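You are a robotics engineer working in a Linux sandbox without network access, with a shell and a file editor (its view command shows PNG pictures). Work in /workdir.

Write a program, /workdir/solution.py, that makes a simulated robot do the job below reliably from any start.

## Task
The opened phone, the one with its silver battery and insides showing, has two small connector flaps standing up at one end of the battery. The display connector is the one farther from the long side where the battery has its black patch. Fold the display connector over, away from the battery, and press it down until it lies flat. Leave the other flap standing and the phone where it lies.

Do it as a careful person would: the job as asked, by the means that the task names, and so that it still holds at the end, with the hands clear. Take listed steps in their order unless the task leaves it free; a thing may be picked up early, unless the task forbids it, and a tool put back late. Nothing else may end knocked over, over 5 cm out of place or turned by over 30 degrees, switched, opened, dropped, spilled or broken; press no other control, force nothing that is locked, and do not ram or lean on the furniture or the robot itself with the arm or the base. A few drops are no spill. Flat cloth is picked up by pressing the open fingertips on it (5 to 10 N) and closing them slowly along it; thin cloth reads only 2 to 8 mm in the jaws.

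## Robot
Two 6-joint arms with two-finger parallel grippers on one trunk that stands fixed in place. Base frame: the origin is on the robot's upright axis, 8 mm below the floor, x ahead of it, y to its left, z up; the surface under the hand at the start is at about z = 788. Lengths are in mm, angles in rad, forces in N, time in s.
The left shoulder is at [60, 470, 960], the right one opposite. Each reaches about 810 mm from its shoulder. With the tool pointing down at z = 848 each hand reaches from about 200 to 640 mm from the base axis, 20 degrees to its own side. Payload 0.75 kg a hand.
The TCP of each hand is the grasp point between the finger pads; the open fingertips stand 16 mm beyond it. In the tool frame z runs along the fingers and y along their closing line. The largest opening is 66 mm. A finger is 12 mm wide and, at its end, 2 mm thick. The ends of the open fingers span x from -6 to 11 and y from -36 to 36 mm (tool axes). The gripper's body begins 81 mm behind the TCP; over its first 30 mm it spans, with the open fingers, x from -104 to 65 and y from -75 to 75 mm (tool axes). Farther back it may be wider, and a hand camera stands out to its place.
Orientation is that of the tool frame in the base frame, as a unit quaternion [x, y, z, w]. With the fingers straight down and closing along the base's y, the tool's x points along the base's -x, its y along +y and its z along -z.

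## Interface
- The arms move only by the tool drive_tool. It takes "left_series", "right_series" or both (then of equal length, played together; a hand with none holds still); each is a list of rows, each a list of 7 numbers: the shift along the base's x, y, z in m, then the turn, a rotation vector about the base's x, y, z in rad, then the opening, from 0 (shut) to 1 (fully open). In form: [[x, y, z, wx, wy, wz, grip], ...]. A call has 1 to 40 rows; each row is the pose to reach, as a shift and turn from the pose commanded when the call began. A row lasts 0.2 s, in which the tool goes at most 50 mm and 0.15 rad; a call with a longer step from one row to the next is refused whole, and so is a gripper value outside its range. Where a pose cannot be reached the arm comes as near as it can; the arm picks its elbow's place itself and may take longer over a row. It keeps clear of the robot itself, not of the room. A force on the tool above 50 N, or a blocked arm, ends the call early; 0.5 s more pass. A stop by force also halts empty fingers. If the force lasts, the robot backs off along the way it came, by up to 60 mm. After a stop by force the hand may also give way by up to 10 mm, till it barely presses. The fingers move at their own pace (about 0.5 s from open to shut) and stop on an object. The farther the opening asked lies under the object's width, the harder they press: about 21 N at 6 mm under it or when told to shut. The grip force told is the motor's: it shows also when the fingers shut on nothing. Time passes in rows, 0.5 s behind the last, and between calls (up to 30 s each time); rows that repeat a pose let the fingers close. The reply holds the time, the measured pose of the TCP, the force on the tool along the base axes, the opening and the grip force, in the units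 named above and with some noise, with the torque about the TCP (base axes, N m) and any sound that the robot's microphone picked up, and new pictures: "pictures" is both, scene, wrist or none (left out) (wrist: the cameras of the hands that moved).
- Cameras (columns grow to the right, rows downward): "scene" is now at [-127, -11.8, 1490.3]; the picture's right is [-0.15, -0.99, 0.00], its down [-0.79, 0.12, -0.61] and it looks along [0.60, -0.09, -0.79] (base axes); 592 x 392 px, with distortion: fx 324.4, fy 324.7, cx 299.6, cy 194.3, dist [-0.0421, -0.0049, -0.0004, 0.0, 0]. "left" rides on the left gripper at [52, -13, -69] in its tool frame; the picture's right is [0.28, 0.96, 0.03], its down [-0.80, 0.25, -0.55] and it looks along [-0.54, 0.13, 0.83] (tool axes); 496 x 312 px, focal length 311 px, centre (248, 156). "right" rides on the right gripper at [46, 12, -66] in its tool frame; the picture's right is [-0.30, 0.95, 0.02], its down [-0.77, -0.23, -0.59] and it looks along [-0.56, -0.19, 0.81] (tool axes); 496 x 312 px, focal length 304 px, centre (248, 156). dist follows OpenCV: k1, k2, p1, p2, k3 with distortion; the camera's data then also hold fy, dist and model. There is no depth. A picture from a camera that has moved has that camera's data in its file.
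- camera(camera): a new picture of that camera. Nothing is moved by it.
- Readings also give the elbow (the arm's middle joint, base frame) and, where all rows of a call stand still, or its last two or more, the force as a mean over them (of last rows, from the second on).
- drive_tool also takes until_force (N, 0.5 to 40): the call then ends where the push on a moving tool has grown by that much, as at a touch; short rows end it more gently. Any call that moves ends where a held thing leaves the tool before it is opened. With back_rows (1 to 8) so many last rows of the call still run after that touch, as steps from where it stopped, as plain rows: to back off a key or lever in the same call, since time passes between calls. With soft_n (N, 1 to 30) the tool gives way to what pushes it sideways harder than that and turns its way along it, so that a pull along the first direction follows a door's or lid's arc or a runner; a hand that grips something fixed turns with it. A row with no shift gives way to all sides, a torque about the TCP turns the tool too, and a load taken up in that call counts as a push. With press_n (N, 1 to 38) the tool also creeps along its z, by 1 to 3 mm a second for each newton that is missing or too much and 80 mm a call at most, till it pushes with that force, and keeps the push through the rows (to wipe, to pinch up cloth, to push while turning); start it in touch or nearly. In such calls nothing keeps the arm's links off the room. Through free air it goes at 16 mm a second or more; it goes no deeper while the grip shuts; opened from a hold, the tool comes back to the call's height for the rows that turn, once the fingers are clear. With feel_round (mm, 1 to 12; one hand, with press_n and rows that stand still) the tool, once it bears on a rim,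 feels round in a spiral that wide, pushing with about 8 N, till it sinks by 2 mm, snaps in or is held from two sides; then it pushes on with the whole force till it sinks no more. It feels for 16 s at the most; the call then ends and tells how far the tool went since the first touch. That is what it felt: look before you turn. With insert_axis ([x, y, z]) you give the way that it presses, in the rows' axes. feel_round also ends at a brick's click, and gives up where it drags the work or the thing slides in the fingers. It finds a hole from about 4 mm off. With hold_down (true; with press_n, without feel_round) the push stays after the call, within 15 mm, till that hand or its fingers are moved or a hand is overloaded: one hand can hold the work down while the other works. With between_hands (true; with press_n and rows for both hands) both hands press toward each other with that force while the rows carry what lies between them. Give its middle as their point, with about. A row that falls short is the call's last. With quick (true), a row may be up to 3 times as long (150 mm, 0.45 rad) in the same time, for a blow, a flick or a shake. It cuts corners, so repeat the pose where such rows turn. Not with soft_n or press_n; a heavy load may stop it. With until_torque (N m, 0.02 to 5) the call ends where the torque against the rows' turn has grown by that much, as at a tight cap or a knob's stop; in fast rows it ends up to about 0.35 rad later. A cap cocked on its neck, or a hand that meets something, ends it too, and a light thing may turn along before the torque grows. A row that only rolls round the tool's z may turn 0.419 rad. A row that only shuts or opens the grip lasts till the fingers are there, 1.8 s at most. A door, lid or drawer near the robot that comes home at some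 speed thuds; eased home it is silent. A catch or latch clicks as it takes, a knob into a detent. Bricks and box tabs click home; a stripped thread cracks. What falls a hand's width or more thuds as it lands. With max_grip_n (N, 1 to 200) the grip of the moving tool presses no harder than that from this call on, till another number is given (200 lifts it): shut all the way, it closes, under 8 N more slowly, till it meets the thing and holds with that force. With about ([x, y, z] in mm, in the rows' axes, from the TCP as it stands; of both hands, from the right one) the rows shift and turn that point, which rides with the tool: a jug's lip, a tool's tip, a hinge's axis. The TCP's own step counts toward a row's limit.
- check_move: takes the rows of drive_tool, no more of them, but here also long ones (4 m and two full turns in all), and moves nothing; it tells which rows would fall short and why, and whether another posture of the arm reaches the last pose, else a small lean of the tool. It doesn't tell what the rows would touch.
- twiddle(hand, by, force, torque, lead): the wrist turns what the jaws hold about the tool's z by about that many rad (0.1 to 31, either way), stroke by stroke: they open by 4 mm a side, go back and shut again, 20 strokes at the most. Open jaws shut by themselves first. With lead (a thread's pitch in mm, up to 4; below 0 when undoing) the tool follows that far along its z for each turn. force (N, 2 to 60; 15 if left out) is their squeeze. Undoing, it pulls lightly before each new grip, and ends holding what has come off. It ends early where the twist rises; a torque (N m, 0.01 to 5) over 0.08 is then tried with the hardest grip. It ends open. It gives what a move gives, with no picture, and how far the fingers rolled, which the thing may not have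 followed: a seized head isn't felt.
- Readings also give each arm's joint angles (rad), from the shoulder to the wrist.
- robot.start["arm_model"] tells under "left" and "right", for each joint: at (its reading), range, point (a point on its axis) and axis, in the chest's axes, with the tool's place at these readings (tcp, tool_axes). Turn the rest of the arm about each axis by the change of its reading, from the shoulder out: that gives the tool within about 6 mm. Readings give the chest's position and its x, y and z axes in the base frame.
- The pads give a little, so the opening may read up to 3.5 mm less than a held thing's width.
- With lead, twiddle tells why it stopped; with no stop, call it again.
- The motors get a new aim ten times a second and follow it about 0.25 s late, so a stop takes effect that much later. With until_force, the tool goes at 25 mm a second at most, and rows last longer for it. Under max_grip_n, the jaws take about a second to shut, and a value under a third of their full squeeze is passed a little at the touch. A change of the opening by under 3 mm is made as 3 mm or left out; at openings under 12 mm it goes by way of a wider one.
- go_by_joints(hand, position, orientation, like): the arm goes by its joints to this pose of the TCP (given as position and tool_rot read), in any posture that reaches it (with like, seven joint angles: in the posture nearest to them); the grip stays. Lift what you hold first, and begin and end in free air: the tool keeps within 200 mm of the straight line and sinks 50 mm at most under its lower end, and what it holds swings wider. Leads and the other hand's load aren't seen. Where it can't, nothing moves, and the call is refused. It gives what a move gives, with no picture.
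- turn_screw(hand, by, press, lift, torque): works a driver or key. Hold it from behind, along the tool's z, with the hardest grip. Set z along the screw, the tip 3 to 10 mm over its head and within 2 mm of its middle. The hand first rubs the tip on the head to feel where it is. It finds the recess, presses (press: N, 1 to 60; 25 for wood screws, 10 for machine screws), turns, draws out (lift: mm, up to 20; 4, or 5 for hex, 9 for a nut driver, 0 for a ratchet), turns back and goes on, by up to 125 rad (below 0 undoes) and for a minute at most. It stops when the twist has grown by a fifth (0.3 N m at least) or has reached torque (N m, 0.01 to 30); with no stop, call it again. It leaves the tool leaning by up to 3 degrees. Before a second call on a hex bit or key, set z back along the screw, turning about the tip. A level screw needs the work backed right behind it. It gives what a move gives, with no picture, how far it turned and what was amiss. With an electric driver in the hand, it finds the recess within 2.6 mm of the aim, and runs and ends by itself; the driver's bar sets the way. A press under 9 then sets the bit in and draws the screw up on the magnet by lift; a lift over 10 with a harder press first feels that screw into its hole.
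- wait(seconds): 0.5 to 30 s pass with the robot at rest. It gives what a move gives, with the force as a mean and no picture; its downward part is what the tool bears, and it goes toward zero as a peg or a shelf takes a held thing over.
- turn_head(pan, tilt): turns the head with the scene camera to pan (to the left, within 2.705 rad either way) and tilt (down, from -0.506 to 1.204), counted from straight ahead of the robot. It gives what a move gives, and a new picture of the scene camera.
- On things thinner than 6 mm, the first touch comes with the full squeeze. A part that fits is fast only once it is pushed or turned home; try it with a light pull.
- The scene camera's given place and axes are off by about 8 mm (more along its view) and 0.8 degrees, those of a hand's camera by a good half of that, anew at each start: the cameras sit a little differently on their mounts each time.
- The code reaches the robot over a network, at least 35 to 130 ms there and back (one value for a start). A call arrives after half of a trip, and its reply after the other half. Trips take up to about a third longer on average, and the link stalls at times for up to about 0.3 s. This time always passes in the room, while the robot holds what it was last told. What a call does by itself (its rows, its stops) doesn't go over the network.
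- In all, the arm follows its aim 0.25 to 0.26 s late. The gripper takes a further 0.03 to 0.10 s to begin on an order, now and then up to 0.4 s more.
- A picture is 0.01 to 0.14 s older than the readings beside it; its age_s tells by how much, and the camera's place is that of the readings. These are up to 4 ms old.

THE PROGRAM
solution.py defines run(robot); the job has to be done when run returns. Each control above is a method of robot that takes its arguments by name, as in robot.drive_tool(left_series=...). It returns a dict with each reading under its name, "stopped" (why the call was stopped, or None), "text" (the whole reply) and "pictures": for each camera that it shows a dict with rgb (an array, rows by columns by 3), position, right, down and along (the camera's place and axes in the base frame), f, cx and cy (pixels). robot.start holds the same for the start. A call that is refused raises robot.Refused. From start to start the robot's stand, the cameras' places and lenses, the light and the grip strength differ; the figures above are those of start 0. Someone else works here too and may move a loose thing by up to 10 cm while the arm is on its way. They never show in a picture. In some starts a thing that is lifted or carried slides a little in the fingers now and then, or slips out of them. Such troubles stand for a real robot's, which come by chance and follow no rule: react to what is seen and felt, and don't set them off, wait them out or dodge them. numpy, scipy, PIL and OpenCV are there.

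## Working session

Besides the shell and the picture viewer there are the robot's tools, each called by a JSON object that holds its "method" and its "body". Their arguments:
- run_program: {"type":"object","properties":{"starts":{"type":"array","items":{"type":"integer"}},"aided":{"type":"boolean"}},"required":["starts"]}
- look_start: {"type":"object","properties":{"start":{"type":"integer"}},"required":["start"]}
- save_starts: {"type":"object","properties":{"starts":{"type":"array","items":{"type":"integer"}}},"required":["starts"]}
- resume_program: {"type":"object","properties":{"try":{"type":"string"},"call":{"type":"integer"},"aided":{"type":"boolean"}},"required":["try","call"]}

Start 0 reads:
time: 0.0
left_position: [262.1, 124.5, 1074.8]
left_tool_rot: [0.0, 1.0, 0.004, -0.002]
left_contact_force: [-0.9, 1.1, -0.5]
left_wrist_torque: [-0.01, -0.02, 0.0]
left_finger_gap: 66.0
left_grip_force: 0.1
left_joint angles: [1.042, 0.148, 0.0, 1.333, 0.0, 1.67, 1.04]
left_elbow: [111.9, 381.1, 1247.9]
right_position: [401.1, -116.3, 968.3]
right_tool_rot: [-0.001, 1.0, -0.006, -0.005]
right_contact_force: [0.1, -1.7, -0.6]
right_wrist_torque: [0.04, -0.08, 0.05]
right_finger_gap: 66.0
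right_grip_force: 0.1
right_joint angles: [0.805, 0.499, 0.0, 1.162, 0.0, 1.497, 0.801]
right_elbow: [196.2, -329.0, 1195.1]
chest position: [0.1, 0.1, 960.0]
chest axes: [[1.0, 0.0, 0.0], [0.0, 1.0, 0.0], [0.0, 0.0, 1.0]]
head pan, tilt: [-0.147, 0.918]
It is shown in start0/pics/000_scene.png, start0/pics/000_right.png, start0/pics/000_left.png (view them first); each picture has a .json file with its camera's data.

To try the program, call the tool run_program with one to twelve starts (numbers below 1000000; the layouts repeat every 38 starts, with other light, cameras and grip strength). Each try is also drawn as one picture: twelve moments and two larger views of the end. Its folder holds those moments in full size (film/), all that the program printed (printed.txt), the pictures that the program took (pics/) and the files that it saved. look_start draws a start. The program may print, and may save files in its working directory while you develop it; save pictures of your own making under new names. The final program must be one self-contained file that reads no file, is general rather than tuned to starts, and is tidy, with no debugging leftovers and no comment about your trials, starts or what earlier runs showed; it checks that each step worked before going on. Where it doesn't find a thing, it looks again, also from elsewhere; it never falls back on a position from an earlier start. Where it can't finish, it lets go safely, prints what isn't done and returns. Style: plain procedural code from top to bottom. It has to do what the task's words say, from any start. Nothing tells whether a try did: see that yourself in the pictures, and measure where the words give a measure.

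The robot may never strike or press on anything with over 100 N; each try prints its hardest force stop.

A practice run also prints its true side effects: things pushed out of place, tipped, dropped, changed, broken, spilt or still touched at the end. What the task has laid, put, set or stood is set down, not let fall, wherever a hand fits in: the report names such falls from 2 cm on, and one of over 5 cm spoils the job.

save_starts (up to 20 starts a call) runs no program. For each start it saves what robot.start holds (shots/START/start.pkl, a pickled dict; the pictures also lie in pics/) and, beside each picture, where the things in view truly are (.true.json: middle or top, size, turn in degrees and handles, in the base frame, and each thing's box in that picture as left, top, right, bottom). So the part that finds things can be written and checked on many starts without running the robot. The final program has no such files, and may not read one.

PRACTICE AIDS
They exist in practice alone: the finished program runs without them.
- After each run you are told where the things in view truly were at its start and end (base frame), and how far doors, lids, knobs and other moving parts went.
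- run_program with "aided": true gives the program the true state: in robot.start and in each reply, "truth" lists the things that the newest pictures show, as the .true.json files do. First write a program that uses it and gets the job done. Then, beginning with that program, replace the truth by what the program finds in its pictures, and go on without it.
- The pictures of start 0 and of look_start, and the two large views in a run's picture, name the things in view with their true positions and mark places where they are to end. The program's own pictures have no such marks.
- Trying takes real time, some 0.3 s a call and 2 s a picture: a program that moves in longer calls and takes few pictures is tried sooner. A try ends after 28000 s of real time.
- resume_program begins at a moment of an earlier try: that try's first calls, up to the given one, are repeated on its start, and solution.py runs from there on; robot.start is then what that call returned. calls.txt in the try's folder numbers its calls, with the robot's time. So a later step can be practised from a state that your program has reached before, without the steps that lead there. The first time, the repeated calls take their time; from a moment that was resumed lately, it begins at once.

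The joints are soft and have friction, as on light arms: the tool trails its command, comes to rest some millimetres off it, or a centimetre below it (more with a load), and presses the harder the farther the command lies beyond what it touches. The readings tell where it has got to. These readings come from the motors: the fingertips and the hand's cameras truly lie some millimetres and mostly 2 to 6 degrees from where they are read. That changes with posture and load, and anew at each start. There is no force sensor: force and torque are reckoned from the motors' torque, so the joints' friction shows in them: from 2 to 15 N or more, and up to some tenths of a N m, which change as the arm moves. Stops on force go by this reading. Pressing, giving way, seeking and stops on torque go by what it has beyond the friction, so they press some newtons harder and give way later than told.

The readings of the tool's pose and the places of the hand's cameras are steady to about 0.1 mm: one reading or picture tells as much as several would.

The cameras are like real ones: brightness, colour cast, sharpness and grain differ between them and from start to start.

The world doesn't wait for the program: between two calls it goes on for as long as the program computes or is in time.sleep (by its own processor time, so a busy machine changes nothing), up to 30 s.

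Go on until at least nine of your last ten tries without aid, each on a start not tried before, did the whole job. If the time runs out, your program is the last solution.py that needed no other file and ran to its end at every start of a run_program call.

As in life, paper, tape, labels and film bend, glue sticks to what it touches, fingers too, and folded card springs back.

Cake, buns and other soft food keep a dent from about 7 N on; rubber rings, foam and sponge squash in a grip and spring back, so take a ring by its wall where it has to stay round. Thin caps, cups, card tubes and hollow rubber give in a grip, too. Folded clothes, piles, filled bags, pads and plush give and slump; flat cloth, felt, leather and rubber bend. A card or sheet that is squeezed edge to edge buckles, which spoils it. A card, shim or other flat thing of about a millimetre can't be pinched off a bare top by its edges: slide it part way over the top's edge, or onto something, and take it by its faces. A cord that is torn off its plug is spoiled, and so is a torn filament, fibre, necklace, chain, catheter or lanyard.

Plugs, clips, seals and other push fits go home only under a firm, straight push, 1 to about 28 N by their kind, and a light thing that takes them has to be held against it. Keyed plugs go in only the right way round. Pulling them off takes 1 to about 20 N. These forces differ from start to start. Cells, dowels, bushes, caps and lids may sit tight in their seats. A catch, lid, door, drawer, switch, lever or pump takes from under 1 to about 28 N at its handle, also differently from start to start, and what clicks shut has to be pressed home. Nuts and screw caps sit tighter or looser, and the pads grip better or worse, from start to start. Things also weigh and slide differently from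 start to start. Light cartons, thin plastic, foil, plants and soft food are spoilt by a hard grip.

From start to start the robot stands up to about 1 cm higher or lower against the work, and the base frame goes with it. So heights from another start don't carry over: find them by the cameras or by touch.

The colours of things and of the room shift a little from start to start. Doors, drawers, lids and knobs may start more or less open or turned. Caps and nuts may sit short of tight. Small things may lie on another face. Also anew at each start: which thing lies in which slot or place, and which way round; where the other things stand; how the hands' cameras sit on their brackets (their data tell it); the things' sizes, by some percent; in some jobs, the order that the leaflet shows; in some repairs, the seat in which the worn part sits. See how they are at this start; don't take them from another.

```bash
cd /workdir; ls -laR . | head -50; cat start0/pics/*.json; nproc; free -g; python3 -c "import cv2,scipy,numpy;print(cv2.__version__,scipy.__version__,numpy.__version__)"
```

```text
.:
total 16
drwxr-xr-x  4 agent agent 4096 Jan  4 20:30 .
drwxr-xr-x 22 root  root  4096 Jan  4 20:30 ..
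drwxr-xr-x  2 agent agent 4096 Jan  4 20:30 pics
drwxr-xr-x  3 agent agent 4096 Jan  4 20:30 start0

./pics:
total 8
drwxr-xr-x 2 agent agent 4096 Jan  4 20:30 .
drwxr-xr-x 4 agent agent 4096 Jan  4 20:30 ..

./start0:
total 12
drwxr-xr-x 3 agent agent 4096 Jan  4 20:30 .
drwxr-xr-x 4 agent agent 4096 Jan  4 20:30 ..
drwxr-xr-x 2 agent agent 4096 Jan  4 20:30 pics

./start0/pics:
total 888
drwxr-xr-x 2 agent agent   4096 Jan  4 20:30 .
drwxr-xr-x 3 agent agent   4096 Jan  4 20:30 ..
-rw-r--r-- 1 agent agent    193 Jan  1  1970 000_left.json
-rw-r--r-- 1 agent agent 245068 Jan  1  1970 000_left.png
-rw-r--r-- 1 agent agent    198 Jan  1  1970 000_right.json
-rw-r--r-- 1 agent agent 284864 Jan  1  1970 000_right.png
-rw-r--r-- 1 agent agent    273 Jan  1  1970 000_scene.json
-rw-r--r-- 1 agent agent 352560 Jan  1  1970 000_scene.png
{"position": [209.4, 111.7, 1143.4], "right": [-0.278, 0.9604, -0.0187], "down": [0.799, 0.242, 0.5505], "along": [0.5332, 0.138, -0.8346], "f": 311.0, "cx": 248.0, "cy": 156.0, "age_s": 0.036}{"position": [355.8, -104.4, 1034.3], "right": [0.3006, 0.9533, -0.0302], "down": [0.7766, -0.2261, 0.588], "along": [0.5537, -0.2002, -0.8083], "f": 304.2, "cx": 248.0, "cy": 156.0, "age_s": 0.031}{"position": [-127.0, -11.8, 1490.3], "right": [-0.146, -0.9893, 0.0], "down": [-0.7863, 0.116, -0.6068], "along": [0.6003, -0.0886, -0.7948], "f": 324.4, "cx": 299.6, "cy": 194.3, "fy": 324.7, "dist": [-0.0421, -0.0049, -0.0004, 0.0, 0], "model": "radial", "age_s": 0.044}2
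               total        used        free      shared  buff/cache   available
Mem:               3           0           3           0           0           3
Swap:              0           0           0
4.12.0 1.16.1 2.3.5
```

View /workdir/start0/pics/000_scene.png

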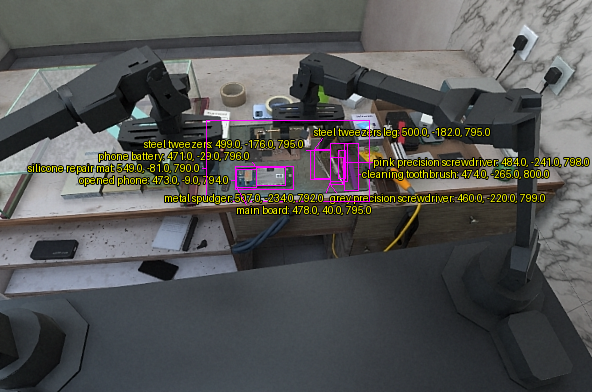

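View /workdir/start0/pics/000_right.png

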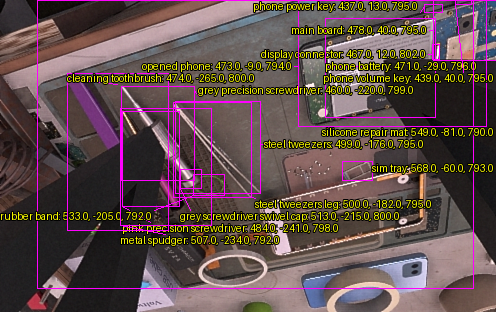

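View /workdir/start0/pics/000_left.png

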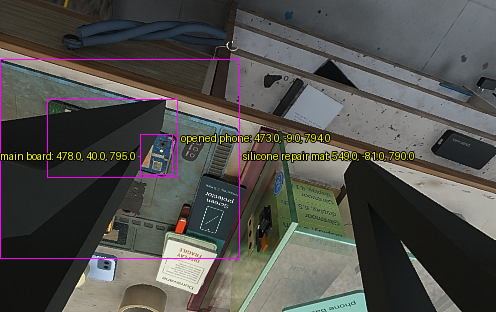

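{"method": "save_starts", "body": {"starts": [0,1,2,3,4,5,6,7,8,9,10,11,12,13,14,15,16,17,18,19]}}

```text
shots/0: start.pkl, pics/000_scene.true.json, pics/000_right.true.json, pics/000_left.true.json
shots/1: start.pkl, pics/000_scene.true.json, pics/000_right.true.json, pics/000_left.true.json
shots/2: start.pkl, pics/000_scene.true.json, pics/000_right.true.json, pics/000_left.true.json
shots/3: start.pkl, pics/000_scene.true.json, pics/000_right.true.json, pics/000_left.true.json
shots/4: start.pkl, pics/000_scene.true.json, pics/000_right.true.json, pics/000_left.true.json
shots/5: start.pkl, pics/000_scene.true.json, pics/000_right.true.json, pics/000_left.true.json
shots/6: start.pkl, pics/000_scene.true.json, pics/000_right.true.json, pics/000_left.true.json
shots/7: start.pkl, pics/000_scene.true.json, pics/000_right.true.json, pics/000_left.true.json
shots/8: start.pkl, pics/000_scene.true.json, pics/000_right.true.json, pics/000_left.true.json
shots/9: start.pkl, pics/000_scene.true.json, pics/000_right.true.json, pics/000_left.true.json
shots/10: start.pkl, pics/000_scene.true.json, pics/000_right.true.json, pics/000_left.true.json
shots/11: start.pkl, pics/000_scene.true.json, pics/000_right.true.json, pics/000_left.true.json
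shots/12: start.pkl, pics/000_scene.true.json, pics/000_right.true.json, pics/000_left.true.json
shots/13: start.pkl, pics/000_scene.true.json, pics/000_right.true.json, pics/000_left.true.json
shots/14: start.pkl, pics/000_scene.true.json, pics/000_right.true.json, pics/000_left.true.json
shots/15: start.pkl, pics/000_scene.true.json, pics/000_right.true.json, pics/000_left.true.json
shots/16: start.pkl, pics/000_scene.true.json, pics/000_right.true.json, pics/000_left.true.json
shots/17: start.pkl, pics/000_scene.true.json, pics/000_right.true.json, pics/000_left.true.json
shots/18: start.pkl, pics/000_scene.true.json, pics/000_right.true.json, pics/000_left.true.json
shots/19: start.pkl, pics/000_scene.true.json, pics/000_right.true.json, pics/000_left.true.json
```

```bash
cd /workdir; ls -R shots | head -40; cat shots/0/pics/*right*.true.json
```

```text
shots:
0
1
10
11
12
13
14
15
16
17
18
19
2
3
4
5
6
7
8
9

shots/0:
pics
start.pkl

shots/0/pics:
000_left.json
000_left.png
000_left.true.json
000_right.json
000_right.png
000_right.true.json
000_scene.json
000_scene.png
000_scene.true.json

shots/1:
pics
start.pkl
{"time_s": 0.0, "things": [{"name": "display connector", "centre": [467.0, 12.0, 802.0], "handles": [[467.0, 12.0, 804.0]], "moves": "turns", "axis": [1.0, -0.09, 0.0], "pivot": [467.0, 12.0, 796.0], "now": 96.0, "shut_open": [0.0, 100.0], "box": [432, 44, 439, 59]}, {"name": "phone battery", "centre": [471.0, -29.0, 796.0], "size": [79.0, 62.0, 4.0], "yaw": -95.0, "tilt": 0, "foot_top_z": [794.0, 798.0], "box": [325, 18, 435, 117]}, {"name": "steel tweezers", "centre": [499.0, -176.0, 795.0], "size": [126.0, 6.0, 9.0], "yaw": 13.0, "tilt": 2, "foot_top_z": [788.0, 801.0], "box": [175, 101, 260, 193]}, {"name": "steel tweezers leg", "centre": [500.0, -182.0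, 795.0], "moves": "turns", "axis": [0.03, 0.01, 1.0], "pivot": [452.0, -191.0, 796.0], "now": -0.0, "shut_open": [0.0, 5.0], "box": [173, 102, 251, 197]}, {"name": "grey precision screwdriver", "centre": [460.0, -220.0, 799.0], "size": [100.0, 16.0, 16.0], "yaw": -174.0, "tilt": 1, "foot_top_z": [790.0, 808.0], "box": [121, 86, 194, 180]}, {"name": "opened phone", "centre": [473.0, -9.0, 794.0], "size": [161.0, 72.0, 6.0], "yaw": -95.0, "tilt": 0, "foot_top_z": [791.0, 796.0], "box": [298, 0, 486, 126]}, {"name": "phone power key", "centre": [437.0, 13.0, 795.0], "moves": "slides", "axis": [1.0, -0.09, 0.0], "now": -0.0, "shut_open": [0.0, 1.0], "box": [424, 4, 442, 12]}, {"name": "grey screwdriver swivel cap", "centre": [513.0, -215.0, 800.0], "moves": "turns", "axis": [-0.99, -0.1, -0.01], "pivot": [517.0, -215.0, 800.0], "now": 0.0, "shut_open": [0.0, 360.0], "box": [180, 169, 201, 188]}, {"name": "pink precision screwdriver", "centre": [484.0, -241.0, 798.0], "size": [110.0, 10.0, 10.0], "yaw": 176.0, "tilt": 0, "foot_top_z": [792.0, 803.0], "box": [122, 111, 179, 206]}, {"name": "phone volume key", "centre": [439.0, 40.0, 795.0], "moves": "slides", "axis": [1.0, -0.09, 0.0], "now": -0.0, "shut_open": [0.0, 1.0], "box": [455, 0, 471, 4]}, {"name": "silicone repair mat", "centre": [549.0, -81.0, 790.0], "size": [450.0, 300.0, 6.0], "yaw": -93.0, "tilt": 0, "foot_top_z": [788.0, 793.0], "box": [37, 0, 473, 288]}, {"name": "rubber band", "centre": [533.0, -205.0, 792.0], "corners": [[546.0, -198.0, 791.0], [526.0, -194.0, 791.0], [522.0, -216.0, 791.0], [538.0, -219.0, 791.0]], "top_z": 792.0, "box": [193, 174, 224, 195]}, {"name": "metal spudger", "centre": [507.0, -234.0, 792.0], "size": [159.0, 6.0, 2.0], "yaw": -175.0, "tilt": 0, "foot_top_z": [791.0, 793.0], "box":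 [120, 108, 211, 225]}, {"name": "main board", "centre": [478.0, 40.0, 795.0], "size": [54.0, 66.0, 3.0], "yaw": -93.0, "tilt": 0, "foot_top_z": [794.0, 796.0], "box": [433, 0, 496, 60]}, {"name": "cleaning toothbrush", "centre": [474.0, -265.0, 800.0], "size": [172.0, 16.0, 13.0], "yaw": -5.0, "tilt": 0, "foot_top_z": [793.0, 806.0], "box": [67, 73, 168, 230]}, {"name": "sim tray", "centre": [568.0, -60.0, 793.0], "size": [27.0, 14.0, 1.0], "yaw": -78.0, "tilt": 2, "foot_top_z": [792.0, 794.0], "box": [342, 161, 372, 180]}]}
```

{"method": "save_starts", "body": {"starts": [20,21,22,23,24,25,26,27,28,29,30,31,32,33,34,35,36,37]}}

```text
shots/20: start.pkl, pics/000_scene.true.json, pics/000_right.true.json, pics/000_left.true.json
shots/21: start.pkl, pics/000_scene.true.json, pics/000_right.true.json, pics/000_left.true.json
shots/22: start.pkl, pics/000_scene.true.json, pics/000_right.true.json, pics/000_left.true.json
shots/23: start.pkl, pics/000_scene.true.json, pics/000_right.true.json, pics/000_left.true.json
shots/24: start.pkl, pics/000_scene.true.json, pics/000_right.true.json, pics/000_left.true.json
shots/25: start.pkl, pics/000_scene.true.json, pics/000_right.true.json, pics/000_left.true.json
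shots/26: start.pkl, pics/000_scene.true.json, pics/000_right.true.json, pics/000_left.true.json
shots/27: start.pkl, pics/000_scene.true.json, pics/000_right.true.json, pics/000_left.true.json
shots/28: start.pkl, pics/000_scene.true.json, pics/000_right.true.json, pics/000_left.true.json
shots/29: start.pkl, pics/000_scene.true.json, pics/000_right.true.json, pics/000_left.true.json
shots/30: start.pkl, pics/000_scene.true.json, pics/000_right.true.json, pics/000_left.true.json
shots/31: start.pkl, pics/000_scene.true.json, pics/000_right.true.json, pics/000_left.true.json
shots/32: start.pkl, pics/000_scene.true.json, pics/000_right.true.json, pics/000_left.true.json
shots/33: start.pkl, pics/000_scene.true.json, pics/000_right.true.json, pics/000_left.true.json
shots/34: start.pkl, pics/000_scene.true.json, pics/000_right.true.json, pics/000_left.true.json
shots/35: start.pkl, pics/000_scene.true.json, pics/000_right.true.json, pics/000_left.true.json
shots/36: start.pkl, pics/000_scene.true.json, pics/000_right.true.json, pics/000_left.true.json
shots/37: start.pkl, pics/000_scene.true.json, pics/000_right.true.json, pics/000_left.true.json
```

```bash
cd /workdir; cat > summ.py <<'E'
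import json,pickle,glob,numpy as np,os
for s in sorted(int(x) for x in os.listdir('shots')):
    d=pickle.load(open(f'shots/{s}/start.pkl','rb'))
    T={}
    for c in ('scene','left','right'):
        for t in json.load(open(f'shots/{s}/pics/000_{c}.true.json'))['things']:
            T.setdefault(t['name'],t)
    p=T.get('opened phone'); b=T.get('phone battery'); 
    print(s,'ph',p and (p['centre'],p['size'],p['yaw']),'bat',b and (b['centre'],b['size']), 'L',d['left_position'],'R',d['right_position'])
    for k in T:
        if 'connector' in k: print('     ',{a:b for a,b in T[k].items() if a!='box'})
d=pickle.load(open('shots/0/start.pkl','rb'))
for k,v in d.items():
    if k!='pictures': print(k,v)
print({c:{k:(v if k!='rgb' else v.shape) for k,v in p.items()} for c,p in d['pictures'].items()})
E
python3 summ.py
```

```text
0 ph ([473.0, -9.0, 794.0], [161.0, 72.0, 6.0], -95.0) bat ([471.0, -29.0, 796.0], [79.0, 62.0, 4.0]) L [262.1, 124.5, 1074.8] R [401.1, -116.3, 968.3]
      {'name': 'display connector', 'centre': [467.0, 12.0, 802.0], 'handles': [[467.0, 12.0, 804.0]], 'moves': 'turns', 'axis': [1.0, -0.09, 0.0], 'pivot': [467.0, 12.0, 796.0], 'now': 96.0, 'shut_open': [0.0, 100.0]}
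1 ph ([411.0, 54.0, 795.0], [161.0, 72.0, 6.0], -89.0) bat ([412.0, 34.0, 797.0], [79.0, 62.0, 4.0]) L [455.5, 380.5, 994.6] R [349.2, -57.1, 987.6]
      {'name': 'display connector', 'centre': [403.0, 74.0, 803.0], 'handles': [[403.0, 74.0, 805.0]], 'moves': 'turns', 'axis': [1.0, 0.01, 0.0], 'pivot': [403.0, 75.0, 797.0], 'now': 96.0, 'shut_open': [0.0, 100.0]}
2 ph None bat None L [329.2, 131.0, 1007.2] R [459.0, -286.7, 979.2]
      {'name': 'display connector', 'centre': [388.0, -25.0, 795.0], 'handles': [[389.0, -24.0, 796.0]], 'moves': 'turns', 'axis': [0.99, -0.11, 0.0], 'pivot': [388.0, -29.0, 791.0], 'now': 49.0, 'shut_open': [0.0, 100.0]}
3 ph ([463.0, 41.0, 788.0], [161.0, 72.0, 6.0], -91.0) bat ([462.0, 21.0, 790.0], [79.0, 62.0, 4.0]) L [312.7, 165.5, 1070.2] R [343.5, -84.7, 969.8]
4 ph ([463.0, -78.0, 783.0], [161.0, 72.0, 6.0], -95.0) bat ([461.0, -99.0, 785.0], [79.0, 62.0, 4.0]) L [339.0, 103.5, 1043.2] R [317.0, -157.8, 1063.6]
      {'name': 'display connector', 'centre': [457.0, -55.0, 791.0], 'handles': [[457.0, -54.0, 792.0]], 'moves': 'turns', 'axis': [1.0, -0.08, 0.0], 'pivot': [457.0, -57.0, 786.0], 'now': 63.7, 'shut_open': [0.0, 100.0]}
      {'name': 'battery connector', 'centre': [487.0, -60.0, 792.0], 'handles': [[487.0, -61.0, 793.0]], 'moves': 'turns', 'axis': [1.0, -0.08, 0.0], 'pivot': [487.0, -60.0, 786.0], 'now': 96.0, 'shut_open': [0.0, 100.0]}
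5 ph ([439.0, 17.0, 788.0], [161.0, 72.0, 6.0], -93.0) bat None L [379.6, 175.1, 987.2] R [339.2, -101.5, 1035.0]
      {'name': 'display connector', 'centre': [432.0, 38.0, 796.0], 'handles': [[432.0, 38.0, 798.0]], 'moves': 'turns', 'axis': [1.0, -0.04, 0.0], 'pivot': [432.0, 37.0, 790.0], 'now': 87.7, 'shut_open': [0.0, 100.0]}
      {'name': 'battery connector', 'centre': [462.0, 36.0, 796.0], 'handles': [[462.0, 35.0, 798.0]], 'moves': 'turns', 'axis': [1.0, -0.04, 0.0], 'pivot': [462.0, 36.0, 790.0], 'now': 96.0, 'shut_open': [0.0, 100.0]}
6 ph None bat ([454.0, -71.0, 793.0], [79.0, 62.0, 4.0]) L [329.9, 128.7, 1013.3] R [370.2, -193.8, 1025.8]
7 ph ([403.0, -7.0, 787.0], [161.0, 72.0, 6.0], -90.0) bat ([403.0, -27.0, 789.0], [79.0, 62.0, 4.0]) L [312.5, 167.7, 1065.7] R [329.6, -129.1, 1043.7]
      {'name': 'display connector', 'centre': [395.0, 17.0, 793.0], 'handles': [[395.0, 19.0, 794.0]], 'moves': 'turns', 'axis': [1.0, 0.0, 0.0], 'pivot': [395.0, 13.0, 789.0], 'now': 46.7, 'shut_open': [0.0, 100.0]}
8 ph ([401.0, -36.0, 787.0], [161.0, 72.0, 6.0], -94.0) bat ([400.0, -56.0, 789.0], [79.0, 62.0, 4.0]) L [340.1, 97.9, 997.2] R [321.7, -148.9, 1031.4]
      {'name': 'display connector', 'centre': [394.0, -13.0, 795.0], 'handles': [[394.0, -12.0, 796.0]], 'moves': 'turns', 'axis': [1.0, -0.06, 0.0], 'pivot': [394.0, -15.0, 789.0], 'now': 69.8, 'shut_open': [0.0, 100.0]}
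      {'name': 'battery connector', 'centre': [424.0, -17.0, 795.0], 'handles': [[424.0, -17.0, 797.0]], 'moves': 'turns', 'axis': [1.0, -0.06, 0.0], 'pivot': [424.0, -17.0, 789.0], 'now': 96.0, 'shut_open': [0.0, 100.0]}
9 ph ([482.0, -42.0, 789.0], [161.0, 72.0, 6.0], -90.0) bat ([482.0, -62.0, 791.0], [79.0, 62.0, 4.0]) L [377.2, 180.8, 1011.2] R [390.0, -149.1, 969.8]
      {'name': 'display connector', 'centre': [474.0, -19.0, 796.0], 'handles': [[474.0, -18.0, 798.0]], 'moves': 'turns', 'axis': [1.0, 0.01, 0.0], 'pivot': [474.0, -22.0, 791.0], 'now': 62.6, 'shut_open': [0.0, 100.0]}
10 ph None bat None L [461.1, 341.8, 1022.6] R [338.2, -106.3, 1041.8]
      {'name': 'display connector', 'centre': [426.0, 75.0, 793.0], 'handles': [[426.0, 76.0, 794.0]], 'moves': 'turns', 'axis': [1.0, 0.07, 0.0], 'pivot': [426.0, 72.0, 787.0], 'now': 62.1, 'shut_open': [0.0, 100.0]}
11 ph None bat ([425.0, -14.0, 790.0], [79.0, 62.0, 4.0]) L [351.7, 227.4, 1031.1] R [329.0, -131.2, 1025.5]
      {'name': 'display connector', 'centre': [419.0, 31.0, 795.0], 'handles': [[419.0, 32.0, 796.0]], 'moves': 'turns', 'axis': [1.0, -0.04, 0.0], 'pivot': [419.0, 27.0, 790.0], 'now': 54.6, 'shut_open': [0.0, 100.0]}
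12 ph ([397.0, -34.0, 789.0], [161.0, 72.0, 6.0], -98.0) bat ([394.0, -54.0, 791.0], [79.0, 62.0, 4.0]) L [269.8, 108.1, 1064.3] R [333.9, -118.8, 1050.6]
      {'name': 'display connector', 'centre': [393.0, -9.0, 796.0], 'handles': [[393.0, -8.0, 797.0]], 'moves': 'turns', 'axis': [0.99, -0.15, 0.0], 'pivot': [392.0, -12.0, 791.0], 'now': 52.1, 'shut_open': [0.0, 100.0]}
      {'name': 'battery connector', 'centre': [422.0, -17.0, 797.0], 'handles': [[422.0, -17.0, 799.0]], 'moves': 'turns', 'axis': [0.99, -0.15, 0.0], 'pivot': [422.0, -17.0, 791.0], 'now': 96.0, 'shut_open': [0.0, 100.0]}
13 ph ([415.0, -16.0, 786.0], [161.0, 72.0, 6.0], -97.0) bat ([412.0, -36.0, 788.0], [79.0, 62.0, 4.0]) L [334.1, 117.5, 990.6] R [320.3, -149.5, 1026.0]
      {'name': 'display connector', 'centre': [410.0, 4.0, 794.0], 'handles': [[410.0, 4.0, 796.0]], 'moves': 'turns', 'axis': [0.99, -0.13, 0.0], 'pivot': [410.0, 5.0, 788.0], 'now': 99.8, 'shut_open': [0.0, 100.0]}
      {'name': 'battery connector', 'centre': [439.0, 1.0, 794.0], 'handles': [[439.0, 0.0, 796.0]], 'moves': 'turns', 'axis': [0.99, -0.13, 0.0], 'pivot': [439.0, 1.0, 788.0], 'now': 96.0, 'shut_open': [0.0, 100.0]}
14 ph None bat ([408.0, -63.0, 787.0], [79.0, 62.0, 4.0]) L [320.4, 150.8, 1063.6] R [367.2, -201.3, 1041.6]
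15 ph None bat None L [281.2, 71.2, 1056.0] R [383.1, -232.6, 986.9]
      {'name': 'display connector', 'centre': [456.0, -37.0, 803.0], 'handles': [[456.0, -37.0, 805.0]], 'moves': 'turns', 'axis': [0.99, -0.13, 0.0], 'pivot': [456.0, -39.0, 797.0], 'now': 75.1, 'shut_open': [0.0, 100.0]}
16 ph None bat None L [363.1, 207.7, 962.6] R [321.3, -149.4, 1060.4]
      {'name': 'display connector', 'centre': [395.0, 7.0, 791.0], 'handles': [[395.0, 8.0, 792.0]], 'moves': 'turns', 'axis': [1.0, -0.08, 0.0], 'pivot': [395.0, 4.0, 786.0], 'now': 59.5, 'shut_open': [0.0, 100.0]}
17 ph None bat ([442.0, -20.0, 797.0], [79.0, 62.0, 4.0]) L [370.0, 194.8, 1019.5] R [327.0, -136.2, 997.7]
      {'name': 'display connector', 'centre': [431.0, 21.0, 803.0], 'handles': [[431.0, 21.0, 805.0]], 'moves': 'turns', 'axis': [1.0, 0.08, 0.0], 'pivot': [431.0, 20.0, 797.0], 'now': 81.8, 'shut_open': [0.0, 100.0]}
18 ph None bat ([477.0, -14.0, 798.0], [79.0, 62.0, 4.0]) L [368.4, 197.7, 982.0] R [334.4, -116.7, 1002.4]
      {'name': 'display connector', 'centre': [468.0, 28.0, 804.0], 'handles': [[468.0, 28.0, 806.0]], 'moves': 'turns', 'axis': [1.0, 0.03, 0.0], 'pivot': [468.0, 26.0, 798.0], 'now': 79.2, 'shut_open': [0.0, 100.0]}
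19 ph None bat None L [383.7, 164.5, 957.8] R [329.0, -130.9, 1054.2]
      {'name': 'display connector', 'centre': [422.0, 29.0, 786.0], 'handles': [[422.0, 30.0, 788.0]], 'moves': 'turns', 'axis': [1.0, 0.0, 0.0], 'pivot': [422.0, 27.0, 781.0], 'now': 67.4, 'shut_open': [0.0, 100.0]}
      {'name': 'battery connector', 'centre': [452.0, 27.0, 787.0], 'handles': [[452.0, 26.0, 788.0]], 'moves': 'turns', 'axis': [1.0, 0.0, 0.0], 'pivot': [452.0, 27.0, 781.0], 'now': 96.0, 'shut_open': [0.0, 100.0]}
20 ph None bat ([405.0, -27.0, 784.0], [79.0, 62.0, 4.0]) L [415.0, 241.3, 997.2] R [334.5, -115.5, 1042.5]
      {'name': 'display connector', 'centre': [402.0, 15.0, 789.0], 'handles': [[402.0, 16.0, 791.0]], 'moves': 'turns', 'axis': [0.99, -0.11, 0.0], 'pivot': [402.0, 14.0, 784.0], 'now': 79.1, 'shut_open': [0.0, 100.0]}
21 ph ([441.0, 3.0, 787.0], [161.0, 72.0, 6.0], -95.0) bat ([439.0, -17.0, 789.0], [79.0, 62.0, 4.0]) L [317.6, 156.7, 1042.7] R [340.2, -96.3, 977.3]
      {'name': 'display connector', 'centre': [435.0, 28.0, 794.0], 'handles': [[435.0, 29.0, 795.0]], 'moves': 'turns', 'axis': [1.0, -0.09, 0.0], 'pivot': [435.0, 24.0, 789.0], 'now': 52.5, 'shut_open': [0.0, 100.0]}
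22 ph None bat None L [321.8, 148.8, 1032.9] R [382.2, -166.6, 949.6]
      {'name': 'display connector', 'centre': [401.0, 28.0, 784.0], 'handles': [[401.0, 29.0, 785.0]], 'moves': 'turns', 'axis': [0.99, -0.1, 0.0], 'pivot': [401.0, 24.0, 779.0], 'now': 57.6, 'shut_open': [0.0, 100.0]}
23 ph None bat ([454.0, -53.0, 783.0], [79.0, 62.0, 4.0]) L [387.9, 155.6, 965.7] R [376.0, -182.0, 962.2]
      {'name': 'display connector', 'centre': [448.0, -8.0, 787.0], 'handles': [[449.0, -7.0, 788.0]], 'moves': 'turns', 'axis': [1.0, -0.05, 0.0], 'pivot': [448.0, -12.0, 783.0], 'now': 47.2, 'shut_open': [0.0, 100.0]}
24 ph ([429.0, 35.0, 786.0], [161.0, 72.0, 6.0], -87.0) bat ([430.0, 15.0, 788.0], [79.0, 62.0, 4.0]) L [311.2, 170.5, 1053.1] R [278.9, -80.4, 1042.6]
      {'name': 'display connector', 'centre': [419.0, 56.0, 794.0], 'handles': [[419.0, 56.0, 796.0]], 'moves': 'turns', 'axis': [1.0, 0.06, 0.0], 'pivot': [419.0, 55.0, 789.0], 'now': 81.3, 'shut_open': [0.0, 100.0]}
25 ph None bat None L [375.8, 183.7, 1005.3] R [321.0, -150.8, 1055.9]
      {'name': 'display connector', 'centre': [411.0, -20.0, 788.0], 'handles': [[411.0, -21.0, 790.0]], 'moves': 'turns', 'axis': [1.0, -0.06, 0.0], 'pivot': [411.0, -20.0, 782.0], 'now': 98.4, 'shut_open': [0.0, 100.0]}
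26 ph ([481.0, -38.0, 784.0], [161.0, 72.0, 6.0], -91.0) bat ([480.0, -58.0, 787.0], [79.0, 62.0, 4.0]) L [319.7, 152.4, 1061.0] R [333.1, -120.4, 1020.4]
27 ph None bat None L [351.1, 227.8, 1038.4] R [324.9, -140.4, 1063.0]
      {'name': 'display connector', 'centre': [456.0, 42.0, 802.0], 'handles': [[456.0, 44.0, 804.0]], 'moves': 'turns', 'axis': [1.0, 0.08, 0.0], 'pivot': [457.0, 38.0, 798.0], 'now': 46.2, 'shut_open': [0.0, 100.0]}
28 ph None bat ([417.0, -2.0, 785.0], [79.0, 62.0, 4.0]) L [357.6, 215.8, 1029.5] R [281.5, -68.4, 1054.3]
      {'name': 'battery connector', 'centre': [437.0, 39.0, 791.0], 'handles': [[437.0, 39.0, 793.0]], 'moves': 'turns', 'axis': [1.0, 0.05, 0.0], 'pivot': [436.0, 39.0, 785.0], 'now': 96.0, 'shut_open': [0.0, 100.0]}
29 ph ([408.0, -76.0, 780.0], [161.0, 72.0, 6.0], -96.0) bat ([405.0, -96.0, 783.0], [79.0, 62.0, 4.0]) L [336.2, 110.1, 1011.4] R [319.9, -151.8, 1028.1]
      {'name': 'display connector', 'centre': [402.0, -51.0, 787.0], 'handles': [[402.0, -50.0, 788.0]], 'moves': 'turns', 'axis': [0.99, -0.11, 0.0], 'pivot': [402.0, -55.0, 783.0], 'now': 48.9, 'shut_open': [0.0, 100.0]}
      {'name': 'battery connector', 'centre': [432.0, -59.0, 789.0], 'handles': [[432.0, -59.0, 790.0]], 'moves': 'turns', 'axis': [0.99, -0.11, 0.0], 'pivot': [432.0, -58.0, 783.0], 'now': 96.0, 'shut_open': [0.0, 100.0]}
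30 ph None bat ([395.0, -27.0, 779.0], [79.0, 62.0, 4.0]) L [415.2, 244.2, 1014.4] R [328.1, -133.0, 1015.8]
      {'name': 'display connector', 'centre': [391.0, 16.0, 785.0], 'handles': [[391.0, 17.0, 786.0]], 'moves': 'turns', 'axis': [0.99, -0.1, 0.0], 'pivot': [391.0, 14.0, 779.0], 'now': 72.8, 'shut_open': [0.0, 100.0]}
31 ph None bat None L [324.9, 139.4, 991.0] R [367.2, -201.1, 1029.4]
      {'name': 'display connector', 'centre': [433.0, -27.0, 790.0], 'handles': [[433.0, -26.0, 791.0]], 'moves': 'turns', 'axis': [1.0, -0.06, 0.0], 'pivot': [433.0, -30.0, 785.0], 'now': 55.7, 'shut_open': [0.0, 100.0]}
32 ph None bat None L [364.6, 204.9, 1041.9] R [397.6, -129.7, 969.4]
33 ph ([418.0, -33.0, 794.0], [161.0, 72.0, 6.0], -93.0) bat ([417.0, -53.0, 796.0], [79.0, 62.0, 4.0]) L [330.9, 127.3, 1026.6] R [318.7, -155.1, 1067.3]
      {'name': 'display connector', 'centre': [411.0, -11.0, 802.0], 'handles': [[411.0, -11.0, 804.0]], 'moves': 'turns', 'axis': [1.0, -0.05, 0.0], 'pivot': [411.0, -12.0, 796.0], 'now': 84.2, 'shut_open': [0.0, 100.0]}
34 ph ([472.0, -20.0, 790.0], [161.0, 72.0, 6.0], -92.0) bat ([471.0, -40.0, 792.0], [79.0, 62.0, 4.0]) L [384.9, 162.9, 971.9] R [331.6, -125.3, 1025.2]
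35 ph None bat None L [316.4, 159.6, 1071.2] R [378.2, -177.3, 987.6]
36 ph None bat ([412.0, -12.0, 781.0], [79.0, 62.0, 4.0]) L [423.9, 277.8, 1037.9] R [335.5, -114.0, 1052.1]
37 ph None bat ([407.0, -96.0, 794.0], [79.0, 62.0, 4.0]) L [335.1, 115.6, 1039.4] R [311.1, -169.2, 1071.4]
      {'name': 'display connector', 'centre': [404.0, -55.0, 800.0], 'handles': [[404.0, -56.0, 801.0]], 'moves': 'turns', 'axis': [0.99, -0.11, 0.0], 'pivot': [404.0, -55.0, 794.0], 'now': 93.6, 'shut_open': [0.0, 100.0]}
stopped None
text time: 0.0
left_position: [262.1, 124.5, 1074.8]
left_tool_rot: [0.0, 1.0, 0.004, -0.002]
left_contact_force: [-0.9, 1.1, -0.5]
left_wrist_torque: [-0.01, -0.02, 0.0]
left_finger_gap: 66.0
left_grip_force: 0.1
left_joint angles: [1.042, 0.148, 0.0, 1.333, 0.0, 1.67, 1.04]
left_elbow: [111.9, 381.1, 1247.9]
right_position: [401.1, -116.3, 968.3]
right_tool_rot: [-0.001, 1.0, -0.006, -0.005]
right_contact_force: [0.1, -1.7, -0.6]
right_wrist_torque: [0.04, -0.08, 0.05]
right_finger_gap: 66.0
right_grip_force: 0.1
right_joint angles: [0.805, 0.499, 0.0, 1.162, 0.0, 1.497, 0.801]
right_elbow: [196.2, -329.0, 1195.1]
chest position: [0.1, 0.1, 960.0]
chest axes: [[1.0, 0.0, 0.0], [0.0, 1.0, 0.0], [0.0, 0.0, 1.0]]
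head pan, tilt: [-0.147, 0.918]
time 0.0
left_position [262.1, 124.5, 1074.8]
left_tool_rot [0.0, 1.0, 0.004, -0.002]
left_contact_force [-0.9, 1.1, -0.5]
left_wrist_torque [-0.01, -0.02, 0.0]
left_finger_gap 66.0
left_grip_force 0.1
left_joint angles [1.042, 0.148, 0.0, 1.333, 0.0, 1.67, 1.04]
left_elbow [111.9, 381.1, 1247.9]
right_position [401.1, -116.3, 968.3]
right_tool_rot [-0.001, 1.0, -0.006, -0.005]
right_contact_force [0.1, -1.7, -0.6]
right_wrist_torque [0.04, -0.08, 0.05]
right_finger_gap 66.0
right_grip_force 0.1
right_joint angles [0.805, 0.499, 0.0, 1.162, 0.0, 1.497, 0.801]
right_elbow [196.2, -329.0, 1195.1]
chest position [0.1, 0.1, 960.0]
chest axes [[1.0, 0.0, 0.0], [0.0, 1.0, 0.0], [0.0, 0.0, 1.0]]
head pan, tilt [-0.147, 0.918]
arm_model {'left': {'at': [1.04179, 0.14905, 0.0, 1.33308, -0.00052, 1.67028, 1.04057], 'range': [[-3.05433, 3.05433], [-1.81514, 1.22173], [0.0, 0.0], [0.03491, 3.10669], [-3.05433, 3.05433], [-1.8326, 2.19911], [-3.05433, 3.05433]], 'point': [[60.0, 470.0, -48.1], [60.0, 470.0, 0.0], [60.0, 470.0, 0.0], [112.2, 380.7, 287.8], [212.7, 208.7, 305.6], [263.0, 122.7, 314.4], [262.5, 123.7, 209.7]], 'axis': [[0.0, 0.0, -1.0], [0.8633, 0.5046, 0.0], [0.0, 0.0, 0.0], [0.8633, 0.5046, 0.0], [-0.5026, 0.8599, -0.0886], [0.8633, 0.5047, 0.0005], [0.005, -0.0096, 0.9999]], 'slides': [False, False, False, False, False, False, False], 'tcp': [262.1, 124.6, 114.7], 'tool_axes': [[-1.0, 0.0004, 0.0042], [0.0005, 1.0, 0.0096], [-0.0042, 0.0096, -0.9999]]}, 'right': {'at': [0.8039, 0.49847, 0.0, 1.16274, -0.00035, 1.49714, 0.80076], 'range': [[-3.05433, 3.05433], [-1.81514, 1.22173], [0.0, 0.0], [0.03491, 3.10669], [-3.05433, 3.05433], [-1.8326, 2.19911], [-3.05433, 3.05433]], 'point': [[60.0, -470.0, -48.0], [60.0, -470.0, 0.0], [60.0, -470.0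, 0.0], [195.8, -329.1, 235.0], [334.0, -185.6, 217.0], [403.1, -113.9, 208.0], [402.0, -115.2, 103.3]], 'axis': [[0.0, 0.0, 1.0], [-0.7201, 0.6939, 0.0], [0.0, 0.0, 0.0], [-0.7201, 0.6939, 0.0], [0.6911, 0.7171, -0.0902], [-0.7201, 0.6939, -0.0004], [-0.0112, -0.0123, -0.9999]], 'slides': [False, False, False, False, False, False, False], 'tcp': [401.0, -116.4, 8.3], 'tool_axes': [[-0.9999, -0.0023, 0.0104], [-0.0024, 0.9999, -0.0122], [-0.0104, -0.0123, -0.9999]]}}
{'scene': {'position': array([-127. ,  -11.8, 1490.3]), 'right': array([-0.146 , -0.9893,  0.    ]), 'down': array([-0.7863,  0.116 , -0.6068]), 'along': array([ 0.6003, -0.0886, -0.7948]), 'f': 324.4, 'cx': 299.6, 'cy': 194.3, 'fy': 324.7, 'dist': array([-0.0421, -0.0049, -0.0004,  0.    ,  0.    ]), 'model': 'radial', 'age_s': 0.044, 'rgb': (392, 592, 3)}, 'right': {'position': array([ 355.8, -104.4, 1034.3]), 'right': array([ 0.3006,  0.9533, -0.0302]), 'down': array([ 0.7766, -0.2261,  0.588 ]), 'along': array([ 0.5537, -0.2002, -0.8083]), 'f': 304.2, 'cx': 248.0, 'cy': 156.0, 'age_s': 0.031, 'rgb': (312, 496, 3)}, 'left': {'position': array([ 209.4,  111.7, 1143.4]), 'right': array([-0.278 ,  0.9604, -0.0187]), 'down': array([0.799 , 0.242 , 0.5505]), 'along': array([ 0.5332,  0.138 , -0.8346]), 'f': 311.0, 'cx': 248.0, 'cy': 156.0, 'age_s': 0.036, 'rgb': (312, 496, 3)}}
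```

```bash
cd /workdir; mkdir -p v; cat > mont.py <<'E'
import cv2,numpy as np,sys
def mont(ims,cols,out):
    h=max(i.shape[0] for i in ims); w=max(i.shape[1] for i in ims)
    rows=(len(ims)+cols-1)//cols
    M=np.zeros((rows*h,cols*w,3),np.uint8)
    for k,i in enumerate(ims):
        if i.ndim==2: i=cv2.cvtColor(i,cv2.COLOR_GRAY2BGR)
        M[k//cols*h:k//cols*h+i.shape[0],k%cols*w:k%cols*w+i.shape[1]]=i
    cv2.imwrite(out,M)
def lab(im,t):
    im=np.ascontiguousarray(im)
    cv2.putText(im,str(t),(3,14),0,0.5,(0,0,0),3);cv2.putText(im,str(t),(3,14),0,0.5,(0,255,255),1);return im
E
python3 -c "
from mont import *
mont([lab(cv2.imread(f'shots/{s}/pics/000_scene.png'),s) for s in range(9)],3,'v/a.png')
mont([lab(cv2.imread(f'shots/{s}/pics/000_{c}.png'),s) for s in (0,4,5,8,9,12) for c in ('left','right')],3,'v/b.png')
"
```

```text
(no output)
```

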